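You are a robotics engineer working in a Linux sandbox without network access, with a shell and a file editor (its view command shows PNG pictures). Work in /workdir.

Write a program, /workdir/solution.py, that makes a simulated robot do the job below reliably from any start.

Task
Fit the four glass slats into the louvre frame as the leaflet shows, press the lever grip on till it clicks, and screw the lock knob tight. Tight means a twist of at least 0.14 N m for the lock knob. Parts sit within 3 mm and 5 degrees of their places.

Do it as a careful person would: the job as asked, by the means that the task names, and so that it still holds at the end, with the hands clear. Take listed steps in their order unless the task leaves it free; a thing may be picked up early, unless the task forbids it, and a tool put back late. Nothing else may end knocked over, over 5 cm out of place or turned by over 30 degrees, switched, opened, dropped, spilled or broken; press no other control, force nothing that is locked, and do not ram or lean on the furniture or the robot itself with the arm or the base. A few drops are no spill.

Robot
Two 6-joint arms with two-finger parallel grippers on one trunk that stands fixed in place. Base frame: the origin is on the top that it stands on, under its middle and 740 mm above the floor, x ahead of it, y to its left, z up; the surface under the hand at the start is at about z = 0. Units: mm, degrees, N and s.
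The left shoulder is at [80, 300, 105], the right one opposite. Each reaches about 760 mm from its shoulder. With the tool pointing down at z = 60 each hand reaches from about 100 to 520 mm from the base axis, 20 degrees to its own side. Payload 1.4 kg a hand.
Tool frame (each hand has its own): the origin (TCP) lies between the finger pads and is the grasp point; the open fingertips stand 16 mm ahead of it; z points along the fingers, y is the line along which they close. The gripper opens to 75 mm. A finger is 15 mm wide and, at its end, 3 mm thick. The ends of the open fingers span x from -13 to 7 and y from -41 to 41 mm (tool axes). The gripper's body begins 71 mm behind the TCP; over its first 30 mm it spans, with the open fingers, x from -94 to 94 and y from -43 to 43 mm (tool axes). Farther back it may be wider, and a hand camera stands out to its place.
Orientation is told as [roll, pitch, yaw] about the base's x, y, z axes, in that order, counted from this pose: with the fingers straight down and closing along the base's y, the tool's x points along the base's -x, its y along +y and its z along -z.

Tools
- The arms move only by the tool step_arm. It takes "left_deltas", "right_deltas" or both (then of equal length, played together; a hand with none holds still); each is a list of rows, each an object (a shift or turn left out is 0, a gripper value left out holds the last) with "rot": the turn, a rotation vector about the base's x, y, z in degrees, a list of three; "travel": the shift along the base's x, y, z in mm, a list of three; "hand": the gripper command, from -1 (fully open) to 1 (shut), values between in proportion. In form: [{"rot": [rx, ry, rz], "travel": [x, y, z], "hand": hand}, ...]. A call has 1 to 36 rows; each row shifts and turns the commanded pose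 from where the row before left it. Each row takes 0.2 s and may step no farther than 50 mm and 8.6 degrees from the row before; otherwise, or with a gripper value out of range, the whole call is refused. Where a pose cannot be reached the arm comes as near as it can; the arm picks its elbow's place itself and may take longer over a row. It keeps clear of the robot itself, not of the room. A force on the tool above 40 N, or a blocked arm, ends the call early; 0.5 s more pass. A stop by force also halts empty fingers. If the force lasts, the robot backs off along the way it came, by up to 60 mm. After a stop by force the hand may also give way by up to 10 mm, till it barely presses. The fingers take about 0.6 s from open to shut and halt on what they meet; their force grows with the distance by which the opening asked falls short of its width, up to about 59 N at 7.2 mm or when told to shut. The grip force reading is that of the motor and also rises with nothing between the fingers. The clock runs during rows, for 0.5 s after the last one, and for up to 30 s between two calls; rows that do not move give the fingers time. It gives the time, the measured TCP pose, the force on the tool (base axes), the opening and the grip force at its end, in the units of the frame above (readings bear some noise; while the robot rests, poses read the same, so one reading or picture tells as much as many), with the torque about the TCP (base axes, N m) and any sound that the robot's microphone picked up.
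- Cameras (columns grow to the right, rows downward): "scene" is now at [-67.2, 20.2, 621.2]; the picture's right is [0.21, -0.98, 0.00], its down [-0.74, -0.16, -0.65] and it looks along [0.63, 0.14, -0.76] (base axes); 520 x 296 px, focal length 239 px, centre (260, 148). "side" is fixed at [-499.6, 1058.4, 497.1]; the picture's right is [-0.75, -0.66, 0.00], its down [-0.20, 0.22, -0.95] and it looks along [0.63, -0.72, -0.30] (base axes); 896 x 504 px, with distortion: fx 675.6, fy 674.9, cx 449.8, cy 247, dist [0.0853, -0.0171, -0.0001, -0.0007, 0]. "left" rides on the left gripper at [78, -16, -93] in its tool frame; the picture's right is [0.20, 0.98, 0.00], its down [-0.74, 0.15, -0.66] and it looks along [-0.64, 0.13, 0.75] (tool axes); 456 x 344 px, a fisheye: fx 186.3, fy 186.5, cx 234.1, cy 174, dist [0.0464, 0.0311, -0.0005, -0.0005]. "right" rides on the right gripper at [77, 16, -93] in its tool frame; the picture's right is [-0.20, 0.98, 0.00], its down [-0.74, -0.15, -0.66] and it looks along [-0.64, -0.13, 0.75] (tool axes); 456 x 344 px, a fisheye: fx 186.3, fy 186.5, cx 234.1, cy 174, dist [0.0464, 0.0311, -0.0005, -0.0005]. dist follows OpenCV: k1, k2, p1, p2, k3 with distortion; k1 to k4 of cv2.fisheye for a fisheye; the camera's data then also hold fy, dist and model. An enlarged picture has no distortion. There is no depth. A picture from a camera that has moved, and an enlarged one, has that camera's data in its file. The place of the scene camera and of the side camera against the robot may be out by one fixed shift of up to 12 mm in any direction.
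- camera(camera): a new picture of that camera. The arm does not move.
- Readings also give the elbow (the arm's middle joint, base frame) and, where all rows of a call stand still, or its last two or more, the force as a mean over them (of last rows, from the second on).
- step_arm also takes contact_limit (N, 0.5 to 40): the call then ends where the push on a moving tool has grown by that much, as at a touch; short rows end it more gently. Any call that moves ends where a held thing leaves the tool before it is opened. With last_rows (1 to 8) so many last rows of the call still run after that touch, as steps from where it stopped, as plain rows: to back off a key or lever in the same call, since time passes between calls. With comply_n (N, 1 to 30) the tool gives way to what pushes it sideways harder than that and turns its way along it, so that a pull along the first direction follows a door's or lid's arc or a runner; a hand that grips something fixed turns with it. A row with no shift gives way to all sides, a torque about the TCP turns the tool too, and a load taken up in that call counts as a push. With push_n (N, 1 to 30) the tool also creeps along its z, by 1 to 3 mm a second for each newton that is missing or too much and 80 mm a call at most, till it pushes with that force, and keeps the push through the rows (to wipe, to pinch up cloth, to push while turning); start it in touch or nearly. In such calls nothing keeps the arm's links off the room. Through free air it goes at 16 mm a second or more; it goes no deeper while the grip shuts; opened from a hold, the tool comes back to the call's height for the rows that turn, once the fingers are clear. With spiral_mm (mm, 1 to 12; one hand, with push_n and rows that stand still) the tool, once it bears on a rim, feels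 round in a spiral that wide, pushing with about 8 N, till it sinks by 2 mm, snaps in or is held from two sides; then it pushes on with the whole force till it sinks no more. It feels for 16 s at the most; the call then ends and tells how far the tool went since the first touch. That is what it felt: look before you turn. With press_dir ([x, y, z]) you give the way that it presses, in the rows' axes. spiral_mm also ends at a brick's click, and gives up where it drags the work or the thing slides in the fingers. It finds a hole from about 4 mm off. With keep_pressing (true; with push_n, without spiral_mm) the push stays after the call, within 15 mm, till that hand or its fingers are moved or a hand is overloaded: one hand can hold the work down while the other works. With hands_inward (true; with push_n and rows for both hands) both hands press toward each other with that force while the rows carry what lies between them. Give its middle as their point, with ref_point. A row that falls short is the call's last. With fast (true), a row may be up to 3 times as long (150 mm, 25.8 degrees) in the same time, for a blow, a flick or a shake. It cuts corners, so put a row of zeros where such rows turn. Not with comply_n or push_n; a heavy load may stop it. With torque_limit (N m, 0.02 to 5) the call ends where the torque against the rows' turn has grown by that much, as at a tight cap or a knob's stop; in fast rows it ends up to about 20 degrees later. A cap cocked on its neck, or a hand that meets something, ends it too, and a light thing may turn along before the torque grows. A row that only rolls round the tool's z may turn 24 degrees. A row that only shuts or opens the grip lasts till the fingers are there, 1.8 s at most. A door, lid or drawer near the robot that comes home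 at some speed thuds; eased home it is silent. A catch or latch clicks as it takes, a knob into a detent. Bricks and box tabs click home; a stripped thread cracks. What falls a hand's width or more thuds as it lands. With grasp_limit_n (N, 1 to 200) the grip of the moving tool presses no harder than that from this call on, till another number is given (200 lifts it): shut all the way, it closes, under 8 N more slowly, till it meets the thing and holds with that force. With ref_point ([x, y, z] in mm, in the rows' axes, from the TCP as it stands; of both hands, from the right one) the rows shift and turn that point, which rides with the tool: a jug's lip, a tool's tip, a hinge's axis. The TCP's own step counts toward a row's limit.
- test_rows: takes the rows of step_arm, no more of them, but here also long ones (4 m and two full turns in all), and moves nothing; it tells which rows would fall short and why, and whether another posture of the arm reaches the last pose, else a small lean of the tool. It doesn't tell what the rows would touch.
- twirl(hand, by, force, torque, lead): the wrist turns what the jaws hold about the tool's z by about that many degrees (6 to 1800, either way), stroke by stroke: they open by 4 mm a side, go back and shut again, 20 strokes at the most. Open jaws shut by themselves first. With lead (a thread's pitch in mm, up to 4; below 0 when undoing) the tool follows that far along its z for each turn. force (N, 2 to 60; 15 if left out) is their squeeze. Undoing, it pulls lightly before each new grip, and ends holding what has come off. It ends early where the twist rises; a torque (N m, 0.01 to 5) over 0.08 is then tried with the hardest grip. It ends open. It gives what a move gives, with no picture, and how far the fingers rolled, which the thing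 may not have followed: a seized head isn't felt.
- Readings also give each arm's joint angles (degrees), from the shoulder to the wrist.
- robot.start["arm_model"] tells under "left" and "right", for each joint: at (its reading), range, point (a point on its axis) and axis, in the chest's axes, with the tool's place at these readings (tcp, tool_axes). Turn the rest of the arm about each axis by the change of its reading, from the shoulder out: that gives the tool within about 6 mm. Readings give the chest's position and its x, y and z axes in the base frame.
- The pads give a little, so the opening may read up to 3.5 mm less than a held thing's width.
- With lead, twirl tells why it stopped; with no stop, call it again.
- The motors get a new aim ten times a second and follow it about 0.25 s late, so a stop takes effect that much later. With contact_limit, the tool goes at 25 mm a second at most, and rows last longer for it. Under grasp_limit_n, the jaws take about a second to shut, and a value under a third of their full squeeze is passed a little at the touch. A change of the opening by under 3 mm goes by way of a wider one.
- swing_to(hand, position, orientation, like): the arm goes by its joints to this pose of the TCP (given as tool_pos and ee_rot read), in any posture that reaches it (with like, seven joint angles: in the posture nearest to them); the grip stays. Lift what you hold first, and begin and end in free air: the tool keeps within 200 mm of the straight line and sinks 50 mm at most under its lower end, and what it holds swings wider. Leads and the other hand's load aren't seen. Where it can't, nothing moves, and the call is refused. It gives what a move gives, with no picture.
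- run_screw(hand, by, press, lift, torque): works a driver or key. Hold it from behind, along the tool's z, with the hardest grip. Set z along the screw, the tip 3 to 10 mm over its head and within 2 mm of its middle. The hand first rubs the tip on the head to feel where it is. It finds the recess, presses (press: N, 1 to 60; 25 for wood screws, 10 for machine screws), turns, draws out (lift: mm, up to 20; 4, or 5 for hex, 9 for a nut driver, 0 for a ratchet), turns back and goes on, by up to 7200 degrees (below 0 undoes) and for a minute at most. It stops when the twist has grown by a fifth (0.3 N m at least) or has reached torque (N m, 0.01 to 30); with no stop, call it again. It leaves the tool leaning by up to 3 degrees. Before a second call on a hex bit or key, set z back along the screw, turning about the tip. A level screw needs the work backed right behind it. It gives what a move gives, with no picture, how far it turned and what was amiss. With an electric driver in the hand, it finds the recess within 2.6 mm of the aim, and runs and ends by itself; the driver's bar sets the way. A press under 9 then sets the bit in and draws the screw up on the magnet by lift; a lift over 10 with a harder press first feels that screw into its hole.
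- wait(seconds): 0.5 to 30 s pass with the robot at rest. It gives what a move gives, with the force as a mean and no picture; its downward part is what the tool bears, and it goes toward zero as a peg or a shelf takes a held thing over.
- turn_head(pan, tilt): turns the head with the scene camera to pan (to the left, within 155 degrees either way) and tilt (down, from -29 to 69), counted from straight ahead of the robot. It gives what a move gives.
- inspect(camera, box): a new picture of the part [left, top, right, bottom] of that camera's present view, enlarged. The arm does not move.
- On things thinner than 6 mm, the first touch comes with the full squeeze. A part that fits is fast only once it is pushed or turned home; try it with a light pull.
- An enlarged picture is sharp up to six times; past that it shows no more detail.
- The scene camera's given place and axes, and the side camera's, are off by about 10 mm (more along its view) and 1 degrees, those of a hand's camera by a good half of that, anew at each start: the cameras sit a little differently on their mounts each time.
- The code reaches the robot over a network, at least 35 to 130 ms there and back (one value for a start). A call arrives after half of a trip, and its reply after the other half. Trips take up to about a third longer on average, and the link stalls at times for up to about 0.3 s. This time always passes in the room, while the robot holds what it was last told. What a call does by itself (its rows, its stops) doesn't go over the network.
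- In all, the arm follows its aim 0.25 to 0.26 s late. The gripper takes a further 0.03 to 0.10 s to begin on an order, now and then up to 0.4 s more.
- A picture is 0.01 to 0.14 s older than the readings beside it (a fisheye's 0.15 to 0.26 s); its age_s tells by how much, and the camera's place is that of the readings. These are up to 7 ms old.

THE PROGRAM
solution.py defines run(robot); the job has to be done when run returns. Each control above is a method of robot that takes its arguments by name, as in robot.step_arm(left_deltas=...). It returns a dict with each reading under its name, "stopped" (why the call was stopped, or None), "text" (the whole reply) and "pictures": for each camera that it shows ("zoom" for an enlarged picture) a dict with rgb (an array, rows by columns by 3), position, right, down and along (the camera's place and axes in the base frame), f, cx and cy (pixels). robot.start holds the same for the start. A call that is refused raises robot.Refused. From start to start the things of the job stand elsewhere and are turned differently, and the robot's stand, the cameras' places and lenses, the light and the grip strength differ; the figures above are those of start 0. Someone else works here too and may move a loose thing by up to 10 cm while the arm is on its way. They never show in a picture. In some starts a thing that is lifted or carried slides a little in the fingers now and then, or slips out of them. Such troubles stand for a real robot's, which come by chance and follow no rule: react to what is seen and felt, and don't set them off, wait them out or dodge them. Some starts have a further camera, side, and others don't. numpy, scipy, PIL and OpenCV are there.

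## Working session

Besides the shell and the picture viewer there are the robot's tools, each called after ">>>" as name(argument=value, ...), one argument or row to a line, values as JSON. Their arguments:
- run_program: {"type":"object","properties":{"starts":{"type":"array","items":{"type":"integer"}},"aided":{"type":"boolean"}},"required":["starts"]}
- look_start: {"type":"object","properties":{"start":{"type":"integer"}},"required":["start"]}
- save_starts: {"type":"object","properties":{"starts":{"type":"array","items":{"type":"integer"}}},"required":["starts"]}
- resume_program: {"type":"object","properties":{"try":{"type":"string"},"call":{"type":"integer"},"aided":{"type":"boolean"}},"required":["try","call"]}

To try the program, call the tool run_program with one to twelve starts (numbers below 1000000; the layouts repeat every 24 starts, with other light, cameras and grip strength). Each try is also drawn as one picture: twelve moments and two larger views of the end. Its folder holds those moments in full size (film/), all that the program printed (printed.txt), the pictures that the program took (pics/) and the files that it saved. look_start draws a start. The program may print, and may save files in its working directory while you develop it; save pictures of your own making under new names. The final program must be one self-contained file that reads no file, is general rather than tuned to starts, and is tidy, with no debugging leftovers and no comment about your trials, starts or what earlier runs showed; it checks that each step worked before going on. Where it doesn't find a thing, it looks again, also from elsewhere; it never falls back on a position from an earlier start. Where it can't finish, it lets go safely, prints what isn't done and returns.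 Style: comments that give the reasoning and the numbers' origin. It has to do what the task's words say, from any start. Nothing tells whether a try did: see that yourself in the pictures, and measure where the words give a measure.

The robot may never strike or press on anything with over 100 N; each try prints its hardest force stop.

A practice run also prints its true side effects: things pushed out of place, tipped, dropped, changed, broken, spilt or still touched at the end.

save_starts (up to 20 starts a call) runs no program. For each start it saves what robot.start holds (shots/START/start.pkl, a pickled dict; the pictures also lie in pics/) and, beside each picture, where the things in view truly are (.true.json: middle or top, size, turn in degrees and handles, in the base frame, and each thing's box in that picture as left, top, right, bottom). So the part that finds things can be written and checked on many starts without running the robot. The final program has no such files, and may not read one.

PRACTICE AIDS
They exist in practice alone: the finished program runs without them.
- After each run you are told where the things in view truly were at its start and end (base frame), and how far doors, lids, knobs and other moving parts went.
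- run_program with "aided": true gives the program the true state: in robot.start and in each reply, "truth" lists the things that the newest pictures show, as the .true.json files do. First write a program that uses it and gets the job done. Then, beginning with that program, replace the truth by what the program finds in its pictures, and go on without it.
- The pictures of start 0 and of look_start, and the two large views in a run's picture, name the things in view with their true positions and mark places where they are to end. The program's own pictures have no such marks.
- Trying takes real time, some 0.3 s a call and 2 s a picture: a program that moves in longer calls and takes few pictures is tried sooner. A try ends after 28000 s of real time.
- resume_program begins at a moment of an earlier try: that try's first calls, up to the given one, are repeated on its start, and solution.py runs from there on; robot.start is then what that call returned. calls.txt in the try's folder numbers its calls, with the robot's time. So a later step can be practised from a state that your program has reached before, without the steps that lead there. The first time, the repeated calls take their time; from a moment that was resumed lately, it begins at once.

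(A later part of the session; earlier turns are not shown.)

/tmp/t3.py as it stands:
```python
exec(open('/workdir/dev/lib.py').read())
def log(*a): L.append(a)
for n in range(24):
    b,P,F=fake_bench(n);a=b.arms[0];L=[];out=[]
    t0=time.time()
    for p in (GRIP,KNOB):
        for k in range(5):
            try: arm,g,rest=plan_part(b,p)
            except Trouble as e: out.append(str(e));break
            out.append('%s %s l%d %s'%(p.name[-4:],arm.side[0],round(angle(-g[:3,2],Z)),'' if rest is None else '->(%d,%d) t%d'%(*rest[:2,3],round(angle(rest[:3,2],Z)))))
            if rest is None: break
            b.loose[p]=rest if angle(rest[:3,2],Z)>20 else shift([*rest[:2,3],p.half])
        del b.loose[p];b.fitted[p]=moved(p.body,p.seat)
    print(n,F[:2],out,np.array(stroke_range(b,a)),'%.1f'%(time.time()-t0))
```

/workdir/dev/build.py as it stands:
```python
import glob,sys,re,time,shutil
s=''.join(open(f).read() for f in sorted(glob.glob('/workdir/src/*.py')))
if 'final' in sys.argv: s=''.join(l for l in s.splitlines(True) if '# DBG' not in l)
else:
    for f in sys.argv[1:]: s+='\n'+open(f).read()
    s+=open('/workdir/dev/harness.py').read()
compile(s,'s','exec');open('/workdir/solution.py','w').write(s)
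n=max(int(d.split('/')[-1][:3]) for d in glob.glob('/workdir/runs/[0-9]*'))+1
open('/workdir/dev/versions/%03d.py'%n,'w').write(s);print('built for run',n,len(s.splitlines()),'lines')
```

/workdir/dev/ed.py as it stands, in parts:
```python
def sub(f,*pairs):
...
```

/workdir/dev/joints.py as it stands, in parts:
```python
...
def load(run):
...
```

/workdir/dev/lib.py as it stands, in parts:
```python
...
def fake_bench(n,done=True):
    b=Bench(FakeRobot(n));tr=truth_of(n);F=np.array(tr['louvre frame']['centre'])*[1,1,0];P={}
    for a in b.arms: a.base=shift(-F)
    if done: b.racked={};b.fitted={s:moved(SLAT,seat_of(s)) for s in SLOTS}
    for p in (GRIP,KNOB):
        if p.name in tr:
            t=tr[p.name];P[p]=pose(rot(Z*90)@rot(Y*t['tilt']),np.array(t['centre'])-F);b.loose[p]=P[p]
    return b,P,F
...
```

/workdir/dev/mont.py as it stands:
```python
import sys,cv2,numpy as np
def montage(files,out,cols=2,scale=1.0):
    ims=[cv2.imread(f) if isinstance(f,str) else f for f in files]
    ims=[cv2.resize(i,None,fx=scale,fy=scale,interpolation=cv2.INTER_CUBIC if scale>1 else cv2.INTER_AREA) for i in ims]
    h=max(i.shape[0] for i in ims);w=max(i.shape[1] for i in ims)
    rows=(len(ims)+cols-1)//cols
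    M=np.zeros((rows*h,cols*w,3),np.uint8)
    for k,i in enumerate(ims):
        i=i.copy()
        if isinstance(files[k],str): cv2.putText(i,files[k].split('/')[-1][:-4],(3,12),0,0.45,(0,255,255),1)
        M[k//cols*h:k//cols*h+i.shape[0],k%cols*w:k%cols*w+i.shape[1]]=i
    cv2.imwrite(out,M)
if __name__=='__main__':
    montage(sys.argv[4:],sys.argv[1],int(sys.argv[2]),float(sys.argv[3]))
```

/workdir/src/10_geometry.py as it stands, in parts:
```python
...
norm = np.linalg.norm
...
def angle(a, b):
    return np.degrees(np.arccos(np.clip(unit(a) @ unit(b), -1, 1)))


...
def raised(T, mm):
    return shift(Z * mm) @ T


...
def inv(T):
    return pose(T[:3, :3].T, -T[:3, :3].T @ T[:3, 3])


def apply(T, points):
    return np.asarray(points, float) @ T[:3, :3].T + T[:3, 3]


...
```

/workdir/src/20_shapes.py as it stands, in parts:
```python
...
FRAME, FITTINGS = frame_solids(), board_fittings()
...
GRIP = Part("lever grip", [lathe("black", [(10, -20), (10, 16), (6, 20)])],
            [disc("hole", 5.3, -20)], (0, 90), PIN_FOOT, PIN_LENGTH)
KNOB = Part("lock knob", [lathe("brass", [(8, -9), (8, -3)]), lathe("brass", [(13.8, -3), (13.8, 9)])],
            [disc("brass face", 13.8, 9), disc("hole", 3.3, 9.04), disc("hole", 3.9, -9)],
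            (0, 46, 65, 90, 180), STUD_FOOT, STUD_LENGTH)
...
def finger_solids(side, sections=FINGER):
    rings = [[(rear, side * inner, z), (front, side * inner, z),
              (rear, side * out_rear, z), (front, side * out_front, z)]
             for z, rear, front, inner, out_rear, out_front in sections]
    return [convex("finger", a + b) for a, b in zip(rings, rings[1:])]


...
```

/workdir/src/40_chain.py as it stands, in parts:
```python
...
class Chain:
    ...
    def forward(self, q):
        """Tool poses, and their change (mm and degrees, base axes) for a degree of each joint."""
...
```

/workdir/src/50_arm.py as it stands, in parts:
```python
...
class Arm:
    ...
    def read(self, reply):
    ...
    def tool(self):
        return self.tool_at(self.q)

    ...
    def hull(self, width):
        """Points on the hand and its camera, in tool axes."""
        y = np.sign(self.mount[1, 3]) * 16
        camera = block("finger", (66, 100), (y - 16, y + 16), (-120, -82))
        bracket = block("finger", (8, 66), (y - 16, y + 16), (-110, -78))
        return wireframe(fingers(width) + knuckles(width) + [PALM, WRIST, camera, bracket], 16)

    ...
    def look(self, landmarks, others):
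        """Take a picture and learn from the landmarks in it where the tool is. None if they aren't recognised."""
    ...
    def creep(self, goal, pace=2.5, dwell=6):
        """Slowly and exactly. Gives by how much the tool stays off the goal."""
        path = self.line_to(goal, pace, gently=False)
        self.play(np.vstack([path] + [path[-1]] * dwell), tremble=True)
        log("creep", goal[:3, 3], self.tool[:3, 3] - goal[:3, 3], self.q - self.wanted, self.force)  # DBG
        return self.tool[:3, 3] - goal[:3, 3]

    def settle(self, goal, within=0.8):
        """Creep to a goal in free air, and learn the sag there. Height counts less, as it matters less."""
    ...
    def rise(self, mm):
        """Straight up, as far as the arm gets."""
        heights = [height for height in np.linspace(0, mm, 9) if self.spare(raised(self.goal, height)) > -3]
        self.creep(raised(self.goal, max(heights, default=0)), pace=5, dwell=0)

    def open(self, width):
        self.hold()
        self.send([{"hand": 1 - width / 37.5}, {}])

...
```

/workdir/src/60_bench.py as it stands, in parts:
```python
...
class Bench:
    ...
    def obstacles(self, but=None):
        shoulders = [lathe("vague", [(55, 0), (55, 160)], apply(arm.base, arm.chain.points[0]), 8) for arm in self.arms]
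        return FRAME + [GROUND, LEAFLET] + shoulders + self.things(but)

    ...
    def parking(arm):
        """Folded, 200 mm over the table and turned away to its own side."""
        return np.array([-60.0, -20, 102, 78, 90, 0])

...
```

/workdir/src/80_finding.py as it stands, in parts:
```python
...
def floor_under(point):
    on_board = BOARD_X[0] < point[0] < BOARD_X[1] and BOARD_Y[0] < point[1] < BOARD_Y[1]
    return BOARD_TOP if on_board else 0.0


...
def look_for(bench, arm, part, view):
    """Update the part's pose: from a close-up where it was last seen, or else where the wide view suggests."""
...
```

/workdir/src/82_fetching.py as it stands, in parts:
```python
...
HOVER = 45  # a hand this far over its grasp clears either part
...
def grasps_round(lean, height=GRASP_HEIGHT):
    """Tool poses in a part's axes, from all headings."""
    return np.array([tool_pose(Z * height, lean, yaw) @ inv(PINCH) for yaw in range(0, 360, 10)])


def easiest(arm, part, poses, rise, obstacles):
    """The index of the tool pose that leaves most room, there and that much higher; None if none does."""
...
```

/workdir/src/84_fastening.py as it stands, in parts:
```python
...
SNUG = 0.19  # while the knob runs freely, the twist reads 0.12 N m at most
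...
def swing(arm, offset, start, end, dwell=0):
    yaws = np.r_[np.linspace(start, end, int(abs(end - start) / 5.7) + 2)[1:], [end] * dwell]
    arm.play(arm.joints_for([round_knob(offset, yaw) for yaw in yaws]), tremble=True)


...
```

View /tmp/a.png

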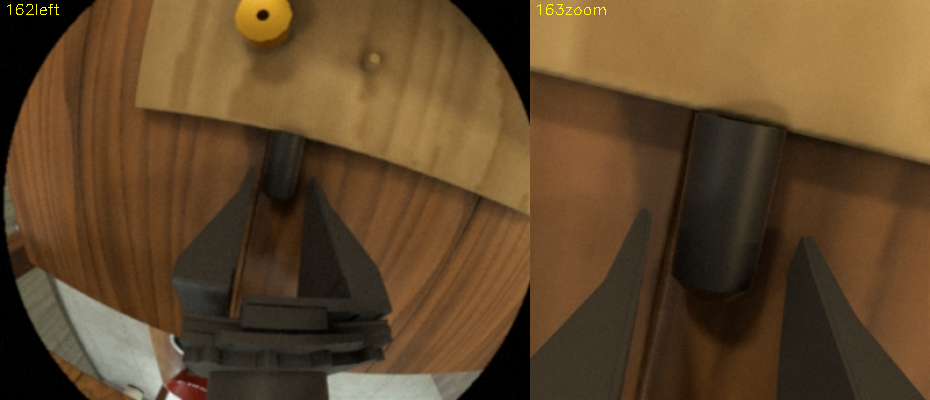

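```bash
cd /workdir && dev/lg 023_start61 'stroke \|near lock' 1000 170 | awk '$1>=315 && $1<=356'; python3 - <<'EOF'
import pickle
for s in (52,53,57,58,61):
    rec=pickle.load(open(f'runs/023_start{s}/rec.pkl','rb'))
    print(s,[ (k.get('grasp_limit_n'),r['left_grip_force']) for n,k,r in rec if 'grasp_limit_n' in k][-3:])
EOF
```

```text
315 790s f138 stroke -45.10 [0.43 0.63 1.41] [-0.1 -2.4 0.5] [0.09 -0.06 0.12] 26.30 1.06
316 791s f138 stroke -61.46 [0.43 0.63 1.41] [-0.6 -0.7 -0.4] [0. -0.16 0.09] 26.30 1.20
317 793s f138 stroke -77.83 [0.43 0.63 1.41] [-0.1 -3.9 1.4] [0.02 -0.18 0.07] 26.30 1.24
318 794s f138 stroke -94.19 [0.43 0.63 1.41] [-0.3 -2.1 0.3] [-0.02 -0.15 0.08] 26.30 1.51
319 796s f138 stroke -110.55 [0.43 0.63 1.41] [-0.3 -3. 1.9] [-0.11 -0.15 0.09] 26.30 1.48
320 798s f138 stroke -126.92 [0.43 0.63 1.41] [-0.2 -2.1 2.2] [-0.03 -0.15 0.12] 26.30 1.68
321 799s f138 stroke -143.28 [0.43 0.63 1.41] [0.1 -2.6 1.2] [-0.06 -0.07 0.19] 26.30 2.17
324 800s f140 near lock knob [-112.79 -88.35 95.49] [0.41 0.65 0.08 -0.07 0.06 -0.] 0.99 135 [0.22 0.21 0.38 0.49 0.5 0.69] TRUE [-113. -89. 94.] tilt 0 yaw -66.0
327 812s f140 stroke 20.35 [0.41 0.65 0.99] [0. -1.3 -0.4] [0.05 0. 0.13] 27.40 1.23
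328 814s f140 stroke 3.99 [0.41 0.65 0.99] [-1.4 0. -0.7] [0.05 0. 0.18] 26.30 1.32
329 816s f140 stroke -12.37 [0.41 0.65 0.99] [-0.2 -0.5 -0.2] [0.07 -0.01 0.07] 24.10 0.60
339 834s f142 near lock knob [-113.6 -88.42 95.18] [-0.4 0.58 -1.82 -0.3 0.06 0.01] 0.98 129 [0.18 0.24 0.47 0.53 0.52 0.69] TRUE [-113. -89. 94.] tilt 0 yaw -68.0
347 847s f144 near lock knob [-113.49 -88.51 94.86] [-0.29 0.49 -2.14 -0.11 0.1 -0.01] 0.95 129 [0.19 0.24 0.38 0.49 0.49 0.69] TRUE [-113. -89. 94.] tilt 0 yaw -68.0
350 857s f144 stroke 20.35 [-0.29 0.49 0.36] [-0.6 0.7 0.9] [0.06 0.02 0.13] 27.40 1.41
351 859s f144 stroke 3.99 [-0.29 0.49 0.36] [-0.2 0.1 -0.3] [0.09 0.08 0.1] 26.30 1.18
352 860s f144 stroke -12.37 [-0.29 0.49 0.36] [0.8 -0.5 0.4] [0.06 0.02 0.19] 27.40 2.18
353 862s f144 stroke -28.74 [-0.29 0.49 0.36] [1.3 -1. 0.8] [0.08 0.03 0.13] 25.90 1.56
354 864s f144 stroke -45.10 [-0.29 0.49 0.36] [1.6 -2.4 2.4] [-0.25 -0.12 0.05] 19.10 1.79
52 [(12, 13.6), (12, 12.3), (200, 50.1)]
53 [(12, 16.2), (12, 15.8), (200, 59.5)]
57 [(12, 15.0), (12, 14.5), (200, 54.1)]
58 [(12, 15.6), (12, 7.9), (200, 57.9)]
61 [(200, 51.9), (12, 14.9), (200, 52.6)]
```

```bash
cd /workdir && cat dev/ed.py && python3 - <<'EOF'
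import sys; sys.path.insert(0,'dev')
from ed import sub
sub('60',('''        """Folded, 200 mm over the table and turned away to its own side."""
        return np.array([-60.0, -20, 102, 78, 90, 0])''','''        """Turned to its own side, 200 mm over the table, with the elbow out of the other arm's way."""
        return np.array([-58.0, 4, 80, 84, 90, 0])'''))
sub('50',('''            reason = self.reply["stopped"]
''','''            reason = self.reply["stopped"] or ("short by" in self.reply["text"] and "fell short of its aim")
'''))
sub('84',('''LIGHT_GRIP = 12  # N; the pads then slip before the thread comes to harm''','''LIGHT_GRIP = 24  # N; the pads then slip at about 0.35 N m, before the thread comes to harm'''),
('''    for start, end in zip(yaws, yaws[1:]):
        swing(arm, offset, start, end)
''','''    for start, end in zip(yaws, yaws[1:]):
        width = arm.width
        swing(arm, offset, start, end)
'''),
('''        if arm.moment[2] > SNUG:
''','''        if arm.moment[2] > SNUG or arm.width > width + 0.8:  # slipping pads ride up on its corners
'''))
sub('20',('''FINGERS = {side: finger_solids(side) for side in (-1, 1)}
''','''FINGERS = {side: finger_solids(side) for side in (-1, 1)}
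FINGER_ENDS = [(x, 0, 16) for x in (-13, 7)]  # from the data sheet: what meets a surface first
'''))
sub('82',('''WORKING_LEANS = {GRIP: (20, 30, 10), KNOB: (0,)}''','''WORKING_LEANS = {GRIP: (20, 30, 10, 45, 55, 60), KNOB: (0,)}'''),
('''    grasps = grasps_round(lean, height)
    posts = FRAME[-4:]  # a part's own post is inside it
    index = easiest(arm, part, T @ grasps, rise, [s for s in bench.obstacles(part) if s not in posts])
    return None if index is None else grasps[index]
''','''    """The best tool pose, in the axes of the part at T, that has this lean against them; or None."""
    poses = T @ grasps_round(lean, height)
    lowest = (poses[:, 2, :3] @ np.transpose(FINGER_ENDS)).min(1) + poses[:, 2, 3]
    poses[:, 2, 3] += np.clip(floor_under(T[:3, 3]) + 2.5 - lowest, 0, 5)
    posts = FRAME[-4:]  # a part's own post is inside it
    index = easiest(arm, part, poses, rise, [s for s in bench.obstacles(part) if s not in posts])
    return None if index is None else inv(T) @ poses[index]
'''),
('''        for height in (HOVER, 0, 0, 0):
            if not look_for(bench, arm, part, bench.look(arm)):
                break
            T = bench.loose[part]
            if norm(T[:3, 3] - planned[:3, 3]) > 9 or angle(T[:3, 2], planned[:3, 2]) > 12:
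                break
            if height == 0 and norm((T @ grasp)[:3, 3] - arm.tool[:3, 3]) < 1.5:
                return arm, grasp, rest
            if height:
                arm.creep(raised(T @ grasp, HOVER - 10), pace=4, dwell=2)
            arm.settle(T @ grasp, within=1)
        arm.rise(HOVER - height)
''','''        # This is the last look: lower down, the frame or the hand's shadow may hide the part.
        if look_for(bench, arm, part, bench.look(arm)):
            T = bench.loose[part]
            if norm(T[:3, 3] - planned[:3, 3]) < 9 and angle(T[:3, 2], planned[:3, 2]) < 12:
                arm.creep(raised(T @ grasp, HOVER - 10), pace=4, dwell=2)
                arm.settle(T @ grasp, within=1.2)
                return arm, grasp, rest
'''))
EOF
python3 /tmp/t3.py; python3 - <<'EOF'
exec(open('/workdir/dev/lib.py').read())
b,P,F=fake_bench(0);a=b.arms[0]
T=a.chain.forward(b.parking(a))[0];print(T, apply(T,a.hull(75)).max(0),apply(T,a.hull(75)).min(0))
EOF
```

```text
def sub(f,*pairs):
    f='/workdir/src/'+f if not f.startswith('/') else f
    import glob
    f=glob.glob(f+'*')[0]
    s=open(f).read()
    for a,b in pairs:
        assert s.count(a)==1,(f,a,s.count(a))
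        s=s.replace(a,b)
    open(f,'w').write(s)
0 [365. 190.] ['grip l l65 ->(-130,360) t12', 'grip l l20 ', 'knob l l40 ->(-130,360) t0', 'knob l l0 '] [  43.94 -136.06] 1.9
1 [365. 190.] ['grip l l20 ', 'knob l l75 ->(-130,360) t46', 'knob l l15 ->(-130,360) t0', 'knob l l0 '] [  43.93 -136.07] 1.6
2 [365. 190.] ['grip l l20 ', 'knob l l0 '] [  43.93 -136.07] 0.2
3 [365. 190.] ['grip l l20 ', 'knob l l0 '] [  43.93 -136.07] 0.1
4 [315. 290.] ['grip l l20 ', 'knob l l5 ->(-130,360) t0', 'knob l l0 '] [  55.01 -124.99] 0.3
5 [365.  90.] ['grip l l20 ', 'knob l l0 '] [  32.69 -147.31] 0.1
6 [315. 140.] ['grip l l20 ', 'knob l l0 '] [  29.65 -150.35] 0.1
7 [315. 190.] ['grip l l70 ->(-130,360) t90', 'grip l l55 ', 'knob l l0 '] [  35.47 -144.53] 1.8
8 [315. 240.] ['grip l l75 ->(-130,360) t90', 'grip l l55 ', 'knob l l0 '] [  43.6 -136.4] 2.0
9 [315. 240.] ['grip l l20 ', 'knob l l0 '] [  43.54 -136.46] 0.2
10 [365. 290.] ['grip l l20 ', 'knob l l0 '] [  62.68 -117.32] 0.2
11 [315.  90.] ['grip l l20 ', 'knob l l0 '] [  25.38 -154.62] 0.2
12 [365. 190.] ['grip l l20 ', 'knob l l0 '] [  43.96 -136.04] 0.2
13 [365. 140.] ['grip l l20 ', 'knob l l0 '] [  37.6 -142.4] 0.2
14 [365.  90.] ['grip l l20 ', 'knob l l0 '] [  32.66 -147.34] 0.1
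15 [365. 190.] ['grip l l20 ', 'knob l l0 '] [  43.93 -136.07] 0.2
16 [365. 190.] ['grip l l65 ->(-130,360) t12', 'grip l l20 ', 'knob l l0 '] [  43.97 -136.03] 1.6
17 [315. 140.] ['grip l l20 ', 'knob l l0 '] [  29.62 -150.38] 0.2
18 [315. 190.] ['grip l l20 ', 'knob l l0 '] [  35.5 -144.5] 0.2
19 [365. 140.] ['grip l l0 ->(-70,360) t0', 'grip l l20 ', 'knob l l0 '] [  37.61 -142.39] 0.6
20 [365. 190.] ['grip l l20 ', 'knob l l0 '] [  43.93 -136.07] 0.1
21 [365. 190.] ['grip l l0 ->(-130,360) t0', 'grip l l20 ', 'knob l l0 '] [  43.93 -136.07] 0.6
22 [365. 240.] ['grip l l20 ', 'knob l l0 '] [  52.19 -127.81] 0.2
23 [365. 190.] ['grip l l20 ', 'knob l l0 '] [  43.94 -136.06] 0.2
[[ -0.52  -0.85   0.11 209.87]
 [ -0.83   0.53   0.18 539.75]
 [ -0.21  -0.    -0.98 209.44]
 [  0.     0.     0.     1.  ]] [299.67 631.76 420.87] [144.82 418.69 192.65]
```

```bash
cd /workdir && python3 dev/build.py
```

```text
built for run 24 1773 lines
```

>>> run_program(
  starts=[72,79,88,91,93,83,104,73,74,75,78,84],
  aided=true,
)

```text
start 72: the program ran to its end; ended at 876 s after 434 calls; force stops 0; side effects: none; picture: runs/024_start72/film.png
truly, at the start (base frame, mm): glass slat middle [365.0, -60.0, 62.0], turned -90.0 degrees; glass slat middle [365.0, -103.0, 62.0], turned -90.0 degrees; glass slat middle [365.0, -146.0, 62.0], turned -90.0 degrees; glass slat middle [365.0, -189.0, 62.0], turned -90.0 degrees; lever grip middle [250.0, 520.0, 10.0], turned 179.0 degrees; lock knob middle [318.0, 512.0, 13.0], turned -46.0 degrees; louvre frame middle [365.0, 190.0, 68.0], turned -90.0 degrees; louvre work board middle [385.0, 140.0, 17.0], turned -90.0 degrees; louvre leaflet middle [679.0, 128.0, 133.0], turned -92.0 degrees
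truly, at the end (base frame, mm): glass slat middle [366.0, 323.0, 72.0], turned -90.0 degrees; glass slat middle [364.0, 235.0, 72.0], turned -90.0 degrees; glass slat middle [363.0, 145.0, 72.0], turned -90.0 degrees; glass slat middle [363.0, 56.0, 72.0], turned -90.0 degrees; lever grip middle [280.0, 522.0, 10.0], turned -167.0 degrees; lock knob middle [318.0, 512.0, 13.0], turned -47.0 degrees; louvre frame middle [365.0, 190.0, 68.0], turned -90.0 degrees
Trouble: the left arm stopped in row 9 (left hand): the held thing left the tool; the commanded pose is now the measured one
Trouble: the fingers don't get round the lever grip
Trouble: the fingers don't get round the lever grip
Trouble: the fingers don't get round the lever grip
Trouble: the fingers don't get round the lever grip
Not done: the lever grip, the lock knob

start 79: the program ran to its end; ended at 908 s after 367 calls; force stops 0; side effects: none; picture: runs/024_start79/film.png
truly, at the start (base frame, mm): glass slat middle [315.0, -60.0, 62.0], turned -90.0 degrees; glass slat middle [315.0, -103.0, 62.0], turned -90.0 degrees; glass slat middle [315.0, -146.0, 62.0], turned -90.0 degrees; glass slat middle [315.0, -189.0, 62.0], turned -90.0 degrees; lever grip middle [398.0, 520.0, 10.0], turned -178.0 degrees; lock knob middle [424.0, 443.0, 21.0], turned -136.0 degrees; louvre frame middle [315.0, 190.0, 68.0], turned -90.0 degrees; louvre work board middle [335.0, 140.0, 17.0], turned -90.0 degrees; louvre leaflet middle [632.0, 114.0, 133.0], turned -90.0 degrees
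truly, at the end (base frame, mm): glass slat middle [314.0, 324.0, 72.0], turned -90.0 degrees; glass slat middle [314.0, 234.0, 72.0], turned -90.0 degrees; glass slat middle [314.0, 146.0, 72.0], turned -90.0 degrees; glass slat middle [315.0, 57.0, 72.0], turned -90.0 degrees; lever grip middle [214.0, 190.0, 120.0], turned 64.0 degrees; lock knob middle [202.0, 101.0, 94.0], turned 63.0 degrees; louvre frame middle [315.0, 190.0, 68.0], turned -90.0 degrees
Trouble: the left arm fell short of its aim
The louvre is assembled.

start 88: the program ran to its end; ended at 881 s after 359 calls; force stops 0; side effects: none; picture: runs/024_start88/film.png
truly, at the start (base frame, mm): glass slat middle [365.0, -60.0, 62.0], turned -90.0 degrees; glass slat middle [365.0, -103.0, 62.0], turned -90.0 degrees; glass slat middle [365.0, -146.0, 62.0], turned -90.0 degrees; glass slat middle [365.0, -189.0, 62.0], turned -90.0 degrees; lever grip middle [311.0, 522.0, 10.0], turned 2.0 degrees; lock knob middle [418.0, 544.0, 9.0], turned -7.0 degrees; louvre frame middle [365.0, 190.0, 68.0], turned -90.0 degrees; louvre work board middle [385.0, 140.0, 17.0], turned -90.0 degrees
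truly, at the end (base frame, mm): glass slat middle [364.0, 324.0, 72.0], turned -90.0 degrees; glass slat middle [364.0, 235.0, 72.0], turned -90.0 degrees; glass slat middle [364.0, 146.0, 72.0], turned -90.0 degrees; glass slat middle [366.0, 56.0, 72.0], turned -90.0 degrees; lever grip middle [264.0, 190.0, 120.0], turned -93.0 degrees; lock knob middle [252.0, 101.0, 94.0], turned 162.0 degrees; louvre frame middle [365.0, 190.0, 68.0], turned -90.0 degrees
The louvre is assembled.

start 91: the program ran to its end; ended at 864 s after 352 calls; force stops 0; side effects: none; picture: runs/024_start91/film.png
truly, at the start (base frame, mm): glass slat middle [365.0, -110.0, 62.0], turned -90.0 degrees; glass slat middle [365.0, -153.0, 62.0], turned -90.0 degrees; glass slat middle [365.0, -196.0, 62.0], turned -90.0 degrees; glass slat middle [365.0, -239.0, 62.0], turned -90.0 degrees; lever grip middle [268.0, 362.0, 32.0], turned 103.0 degrees; lock knob middle [243.0, 439.0, 21.0], turned -162.0 degrees; louvre frame middle [365.0, 140.0, 68.0], turned -90.0 degrees; louvre work board middle [385.0, 90.0, 17.0], turned -90.0 degrees; louvre leaflet middle [673.0, 89.0, 133.0], turned -89.0 degrees
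truly, at the end (base frame, mm): glass slat middle [364.0, 274.0, 72.0], turned -90.0 degrees; glass slat middle [364.0, 184.0, 72.0], turned -90.0 degrees; glass slat middle [364.0, 95.0, 72.0], turned -90.0 degrees; glass slat middle [367.0, 7.0, 72.0], turned -90.0 degrees; lever grip middle [264.0, 140.0, 120.0], turned -17.0 degrees; lock knob middle [252.0, 51.0, 94.0], turned 98.0 degrees
The louvre is assembled.

start 93: the program ran to its end; ended at 914 s after 365 calls; force stops 0; side effects: none; picture: runs/024_start93/film.png
truly, at the start (base frame, mm): glass slat middle [365.0, -60.0, 62.0], turned -90.0 degrees; glass slat middle [365.0, -103.0, 62.0], turned -90.0 degrees; glass slat middle [365.0, -146.0, 62.0], turned -90.0 degrees; glass slat middle [365.0, -189.0, 62.0], turned -90.0 degrees; lever grip middle [259.0, 412.0, 32.0], turned -108.0 degrees; lock knob middle [388.0, 523.0, 9.0], turned -123.0 degrees; louvre frame middle [365.0, 190.0, 68.0], turned -90.0 degrees; stove work board middle [425.0, -240.0, -239.0], turned 0.0 degrees; louvre work board middle [385.0, 140.0, 17.0], turned -90.0 degrees
truly, at the end (base frame, mm): glass slat middle [365.0, 324.0, 72.0], turned -90.0 degrees; glass slat middle [364.0, 235.0, 72.0], turned -90.0 degrees; glass slat middle [364.0, 146.0, 72.0], turned -90.0 degrees; glass slat middle [366.0, 56.0, 72.0], turned -90.0 degrees; lever grip middle [264.0, 190.0, 120.0], turned 143.0 degrees; lock knob middle [252.0, 101.0, 94.0], turned 84.0 degrees; louvre frame middle [365.0, 190.0, 68.0], turned -90.0 degrees
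The louvre is assembled.

start 83: the program ran to its end; ended at 922 s after 373 calls; force stops 0; side effects: none; picture: runs/024_start83/film.png
truly, at the start (base frame, mm): glass slat middle [315.0, -160.0, 62.0], turned -90.0 degrees; glass slat middle [315.0, -203.0, 62.0], turned -90.0 degrees; glass slat middle [314.0, -246.0, 62.0], turned -90.0 degrees; glass slat middle [315.0, -289.0, 62.0], turned -90.0 degrees; lever grip middle [405.0, 418.0, 20.0], turned -179.0 degrees; lock knob middle [195.0, 355.0, 21.0], turned -49.0 degrees; louvre frame middle [315.0, 90.0, 68.0], turned -90.0 degrees; louvre work board middle [335.0, 40.0, 17.0], turned -90.0 degrees; louvre leaflet middle [615.0, 40.0, 133.0], turned -90.0 degrees
truly, at the end (base frame, mm): glass slat middle [316.0, 224.0, 72.0], turned -90.0 degrees; glass slat middle [316.0, 135.0, 72.0], turned -90.0 degrees; glass slat middle [314.0, 45.0, 72.0], turned -90.0 degrees; glass slat middle [316.0, -43.0, 72.0], turned -90.0 degrees; lever grip middle [214.0, 90.0, 120.0], turned 171.0 degrees; lock knob middle [202.0, 1.0, 94.0], turned -179.0 degrees
The louvre is assembled.

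start 104: the simulator could not run this start; take another

start 73: the program ran to its end; ended at 900 s after 370 calls; force stops 0; side effects: none; picture: runs/024_start73/film.png
truly, at the start (base frame, mm): glass slat middle [365.0, -60.0, 62.0], turned -90.0 degrees; glass slat middle [365.0, -103.0, 62.0], turned -90.0 degrees; glass slat middle [365.0, -146.0, 62.0], turned -90.0 degrees; glass slat middle [365.0, -189.0, 62.0], turned -90.0 degrees; lever grip middle [381.0, 444.0, 32.0], turned -115.0 degrees; lock knob middle [437.0, 516.0, 13.0], turned -179.0 degrees; louvre frame middle [365.0, 190.0, 68.0], turned -90.0 degrees; tambi press work board middle [425.0, 520.0, -235.0], turned 0.0 degrees; louvre work board middle [385.0, 140.0, 17.0], turned -90.0 degrees
truly, at the end (base frame, mm): glass slat middle [366.0, 323.0, 72.0], turned -90.0 degrees; glass slat middle [364.0, 234.0, 72.0], turned -90.0 degrees; glass slat middle [364.0, 145.0, 72.0], turned -90.0 degrees; glass slat middle [366.0, 57.0, 72.0], turned -90.0 degrees; lever grip middle [264.0, 190.0, 120.0], turned -125.0 degrees; lock knob middle [252.0, 101.0, 94.0], turned -18.0 degrees; louvre frame middle [365.0, 190.0, 68.0], turned -90.0 degrees
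The louvre is assembled.

start 74: the program ran to its end; ended at 889 s after 372 calls; force stops 0; side effects: none; picture: runs/024_start74/film.png
truly, at the start (base frame, mm): glass slat middle [365.0, -60.0, 62.0], turned -90.0 degrees; glass slat middle [365.0, -103.0, 62.0], turned -90.0 degrees; glass slat middle [365.0, -146.0, 62.0], turned -90.0 degrees; glass slat middle [365.0, -189.0, 62.0], turned -90.0 degrees; lever grip middle [311.0, 522.0, 20.0], turned 42.0 degrees; lock knob middle [286.0, 472.0, 21.0], turned 57.0 degrees; louvre frame middle [365.0, 190.0, 68.0], turned -90.0 degrees; tambi press work board middle [425.0, 520.0, -235.0], turned 0.0 degrees; louvre work board middle [385.0, 140.0, 17.0], turned -90.0 degrees
truly, at the end (base frame, mm): glass slat middle [366.0, 324.0, 72.0], turned -90.0 degrees; glass slat middle [364.0, 235.0, 72.0], turned -90.0 degrees; glass slat middle [364.0, 146.0, 72.0], turned -90.0 degrees; glass slat middle [365.0, 56.0, 72.0], turned -90.0 degrees; lever grip middle [264.0, 190.0, 120.0], turned -38.0 degrees; lock knob middle [252.0, 101.0, 94.0], turned -43.0 degrees; louvre frame middle [365.0, 190.0, 68.0], turned -90.0 degrees
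The louvre is assembled.

start 75: the program ran to its end; ended at 864 s after 345 calls; force stops 0; side effects: none; picture: runs/024_start75/film.png
truly, at the start (base frame, mm): glass slat middle [365.0, -60.0, 62.0], turned -90.0 degrees; glass slat middle [365.0, -103.0, 62.0], turned -90.0 degrees; glass slat middle [365.0, -146.0, 62.0], turned -90.0 degrees; glass slat middle [365.0, -189.0, 62.0], turned -90.0 degrees; lever grip middle [252.0, 455.0, 32.0], turned -158.0 degrees; lock knob middle [346.0, 519.0, 9.0], turned -40.0 degrees; louvre frame middle [365.0, 190.0, 68.0], turned -90.0 degrees; stove work board middle [425.0, -240.0, -239.0], turned 0.0 degrees; louvre work board middle [385.0, 140.0, 17.0], turned -90.0 degrees
truly, at the end (base frame, mm): glass slat middle [366.0, 323.0, 72.0], turned -90.0 degrees; glass slat middle [364.0, 235.0, 72.0], turned -90.0 degrees; glass slat middle [364.0, 146.0, 72.0], turned -90.0 degrees; glass slat middle [366.0, 57.0, 72.0], turned -90.0 degrees; lever grip middle [264.0, 191.0, 120.0], turned 132.0 degrees; lock knob middle [252.0, 102.0, 94.0], turned 169.0 degrees; louvre frame middle [365.0, 190.0, 68.0], turned -90.0 degrees
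The louvre is assembled.

start 78: the program ran to its end; ended at 151 s after 48 calls; force stops 0; side effects: louvre slat is still touched; picture: runs/024_start78/film.png
truly, at the start (base frame, mm): glass slat middle [315.0, -110.0, 62.0], turned -90.0 degrees; glass slat middle [315.0, -153.0, 62.0], turned -90.0 degrees; glass slat middle [315.0, -196.0, 62.0], turned -90.0 degrees; glass slat middle [315.0, -239.0, 62.0], turned -90.0 degrees; lever grip middle [225.0, 477.0, 20.0], turned -4.0 degrees; lock knob middle [363.0, 493.0, 9.0], turned -56.0 degrees; louvre frame middle [315.0, 140.0, 68.0], turned -90.0 degrees; louvre leaflet middle [635.0, 117.0, 133.0], turned -90.0 degrees; louvre work board middle [335.0, 90.0, 17.0], turned -90.0 degrees
truly, at the end (base frame, mm): glass slat middle [267.0, 456.0, 139.0], turned -61.0 degrees; glass slat middle [304.0, 23.0, 62.0], turned -79.0 degrees; glass slat middle [312.0, -19.0, 62.0], turned -79.0 degrees; glass slat middle [321.0, -61.0, 62.0], turned -79.0 degrees; lever grip middle [159.0, 620.0, 20.0], turned -159.0 degrees; lock knob middle [307.0, 653.0, 9.0], turned 81.0 degrees; louvre frame middle [327.0, 339.0, 164.0], turned -61.0 degrees; louvre work board middle [275.0, 266.0, 17.0], turned -79.0 degrees
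Trouble: the left arm fell short of its aim
While recovering: the left arm has no clear way
While recovering: the left arm has no clear way
Trouble: the left arm has no clear way
While recovering: the left arm has no clear way
While recovering: the left arm has no clear way
Trouble: the left arm has no clear way
While recovering: the left arm has no clear way
While recovering: the left arm has no clear way
Trouble: the left arm has no clear way
While recovering: the left arm has no clear way
While recovering: the left arm has no clear way
Trouble: the left arm has no clear way
While recovering: the left arm has no clear way
While recovering: the left arm has no clear way
Not done: slat 1, slat 2, slat 3, slat 4, the lever grip, the lock knob

start 84: the program ran to its end; ended at 868 s after 358 calls; force stops 0; side effects: none; picture: runs/024_start84/film.png
truly, at the start (base frame, mm): glass slat middle [365.0, -60.0, 62.0], turned -90.0 degrees; glass slat middle [365.0, -103.0, 62.0], turned -90.0 degrees; glass slat middle [365.0, -146.0, 62.0], turned -90.0 degrees; glass slat middle [365.0, -189.0, 62.0], turned -90.0 degrees; lever grip middle [228.0, 434.0, 32.0], turned -9.0 degrees; lock knob middle [352.0, 539.0, 9.0], turned -52.0 degrees; press barrel middle [275.0, 550.0, -200.0], turned 0.0 degrees; press piston middle [195.0, 450.0, -213.0], turned 0.0 degrees; press lid middle [165.0, 560.0, -229.0], turned 0.0 degrees; louvre frame middle [365.0, 190.0, 68.0], turned -90.0 degrees; press stand middle [425.0, 510.0, -215.0], turned 0.0 degrees; tambi press work board middle [425.0, 520.0, -235.0], turned 0.0 degrees; louvre work board middle [385.0, 140.0, 17.0], turned -90.0 degrees
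truly, at the end (base frame, mm): glass slat middle [365.0, 323.0, 72.0], turned -90.0 degrees; glass slat middle [365.0, 235.0, 72.0], turned -90.0 degrees; glass slat middle [363.0, 146.0, 72.0], turned -90.0 degrees; glass slat middle [365.0, 56.0, 72.0], turned -90.0 degrees; lever grip middle [264.0, 191.0, 120.0], turned -49.0 degrees; lock knob middle [252.0, 102.0, 94.0], turned -163.0 degrees; louvre frame middle [365.0, 190.0, 68.0], turned -90.0 degrees; press barrel middle [275.0, 550.0, -200.0], turned 0.0 degrees; press lid middle [165.0, 560.0, -229.0], turned 0.0 degrees; press piston middle [195.0, 450.0, -213.0], turned 0.0 degrees
The louvre is assembled.
```

```bash
cd /workdir; dev/lg 024_start78 . 45 260; dev/lg 024_start79 'TEXT.*short' 5 300; cat runs/024_start78/calls.txt | cut -c1-200 | sed -n 28,45p
```

```text
20 55s f11 creep [-40. -250. 140.] [0.76 0.54 0.56] [-0.12 -0.18 0.16 -0.14 -0.02 -0.12] [0.5 -1.4 0.5]
21 55s f13 look left [-0.93 -6.09 2.75 0.29 0.02 1.01] 0.85 223 [0.46 0.44 0.34 0.1 0.09 0.11]
21 55s f14 slat [1.17 -0.86 -0.25 0.14 -0.03 0.05] 1.00 75 1.00 [1.17 -250.86 61.75] ERR [1.2 -0.9 -0.2]
22 59s f14 creep [-38.81 -250.74 139.75] [-0.62 0.62 -2.91] [0.06 0.05 0.54 -0.23 -0. 0.11] [-0.6 -3.4 1.1]
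23 64s f14 creep [-38.81 -250.74 93.75] [-0.12 1.25 0.66] [-0.02 -0.23 0.19 0.11 0.01 -0.] [0.8 0.3 0.7]
24 65s f14 width 4.80 60.10
25 68s f14 creep [-38.81 -250.74 133.75] [1.85 -1.03 -3.33] [-0.02 -0.14 1.21 -1.56 0.52 -0.11] [-0.1 1.9 -3.4]
26 68s f15 look left [0.43 -1.08 0.48 0.11 -0.1 0.21] 0.79 192 [0.41 0.42 0.37 0.09 0.09 0.12]
26 68s f16 slat [-6.39 0.08 -2.93 -0.2 1.91 -0.05] 0.83 109 0.96 [-2.28 -252.64 93.73] ERR [-2.3 -1.6 9.7]
26 68s f17 slat [-4.66 0.54 -11.7 0.65 -0.38 -0.21] 0.98 117 1.00 [-0.47 -252.2 84.97] ERR [-0.5 -1.2 1.]
29 81s f17 creep [-35.42 134.29 212.16] [1.47 0.39 2.49] [-0.38 0.08 -0.37 -0.21 -0.18 0.03] [-0.3 -0.1 -2.1]
30 81s f19 look left [0.51 2.27 -2.75 -0.21 -0.14 -0.26] 0.87 237 [0.48 0.54 0.81 0.13 0.11 0.07]
30 81s f20 slat [-4.58 -0.21 -5.38 -0.02 5.66 -0.04] 0.95 115 1.00 [-5.06 133.64 167.83] ERR [1.9 -0.4 1.8]
30 81s f20 off [-9.01 -0.5 8.7] [-9.72 -0.14 -7.66]
31 85s f20 creep [-35.63 134.46 209.25] [1.2 -0.15 2.91] [-0.32 0.06 -0.4 -0.2 -0.3 0.06] [-0.3 0.8 -3.2]
32 88s f20 creep [-35.63 134.46 209.25] [1.47 0.35 1.24] [-0.34 -0.02 -0.01 -0.45 -0.19 -0.14] [0.7 0.5 -1.6]
33 92s f20 creep [-35.63 134.46 209.25] [1.5 -0.93 0.56] [0.48 0.15 0.02 -0.4 0.4 0.09] [0.5 1.2 -2.7]
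34 95s f20 creep [-35.63 134.46 209.25] [1.15 -0.18 0.72] [-0.02 0.02 0.03 -0.36 0. -0.03] [0.9 0.3 -2.1]
35 95s f21 look left [-0.05 0.49 -0.89 -0.05 0.17 -0.15] 0.89 234 [0.5 0.5 0.74 0.13 0.11 0.07]
35 95s f22 slat [-0.07 -0.06 -1.14 -0.17 0.8 -0.07] 0.98 118 1.00 [0.42 133.44 162.82] ERR [0.4 -1.6 0.8]
35 95s f22 off [0.04 -0.55 1.07] [0.03 -0.21 -0.42]
36 98s f22 creep [-36.22 134.34 192.89] [-1.07 -0.14 1.17] [-0.06 0.01 -0.38 0.47 -0.2 0.06] [0.3 1.1 -2.1]
37 101s f22 creep [-36.22 134.34 173.89] [-0.73 0.04 1.02] [-0. 0.11 -0.38 0.44 -0.02 0.13] [-0.1 0.9 -2.3]
38 104s f22 creep [-36.22 134.34 154.89] [-0.67 -0.58 0.78] [0.14 0.02 -0.25 0.31 -0.04 0.21] [0.7 0.8 -1.8]
39 108s f22 creep [-36.22 134.34 135.89] [-0.11 -0.06 4.89] [0.02 -0.27 -0.76 0.4 0.02 0.09] [-0.3 -0.1 -1.7]
40 111s f22 creep [-36.22 134.34 119.39] [0.13 -0.04 2.23] [0.08 -0.14 -0.32 0.15 0.11 0.06] [0.6 -0.5 -1.4]
41 112s f22 TEXT step_arm left hand out of reach, approached as far as the arm can: row 4 (row 4: the arm would meet the robot's body; short by 6.0 mm and 1.0 degrees)
42 113s f22 TROUBLE the left arm fell short of its aim
42 113s f22 TROUBLE recovering the left arm has no clear way
42 113s f22 TROUBLE recovering the left arm has no clear way
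42 113s f22 TROUBLE the left arm has no clear way
42 113s f22 TROUBLE recovering the left arm has no clear way
42 113s f22 TROUBLE recovering the left arm has no clear way
42 113s f22 TROUBLE the left arm has no clear way
42 113s f22 TROUBLE recovering the left arm has no clear way
42 113s f22 TROUBLE recovering the left arm has no clear way
42 113s f22 TROUBLE the left arm has no clear way
42 113s f22 TROUBLE recovering the left arm has no clear way
42 113s f22 TROUBLE recovering the left arm has no clear way
42 113s f22 TROUBLE the left arm has no clear way
42 113s f22 TROUBLE recovering the left arm has no clear way
42 113s f22 TROUBLE recovering the left arm has no clear way
43 138s f22 bear [-0. -0. -4.] (0, 0, 0) [-37.48 132.23 118.23] 9.89 [1. 0.1 -0.7] [0.04 -0.22 0.03]
44 140s f22 bear [-0. -0. -4.] (0, 0, 0) [-38.1 132.18 118.2] 10.09 [-0.5 0.6 1.3] [0.05 -0.06 0.03]
45 141s f22 TEXT step_arm left hand out of reach, approached as far as the arm can: row 2 (row 2: the arm would meet the robot's body; short by 5.0 mm and 2.0 degrees)
205 505s f113 TEXT step_arm left hand out of reach, approached as far as the arm can: row 4 (row 4: the arm would meet the robot's body; short by 5.0 mm and 1.0 degrees)
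28 77.6 s step_arm
29 80.9 s step_arm
30 81.0 s camera
31 85.4 s step_arm
32 88.5 s step_arm
33 91.5 s step_arm
34 94.6 s step_arm
35 94.7 s camera
36 98.0 s step_arm
37 101.2 s step_arm
38 104.5 s step_arm
39 107.7 s step_arm
40 110.8 s step_arm
41 112.2 s step_arm
42 113.1 s swing_to
43 137.9 s step_arm
44 140.4 s step_arm
45 141.4 s step_arm
```

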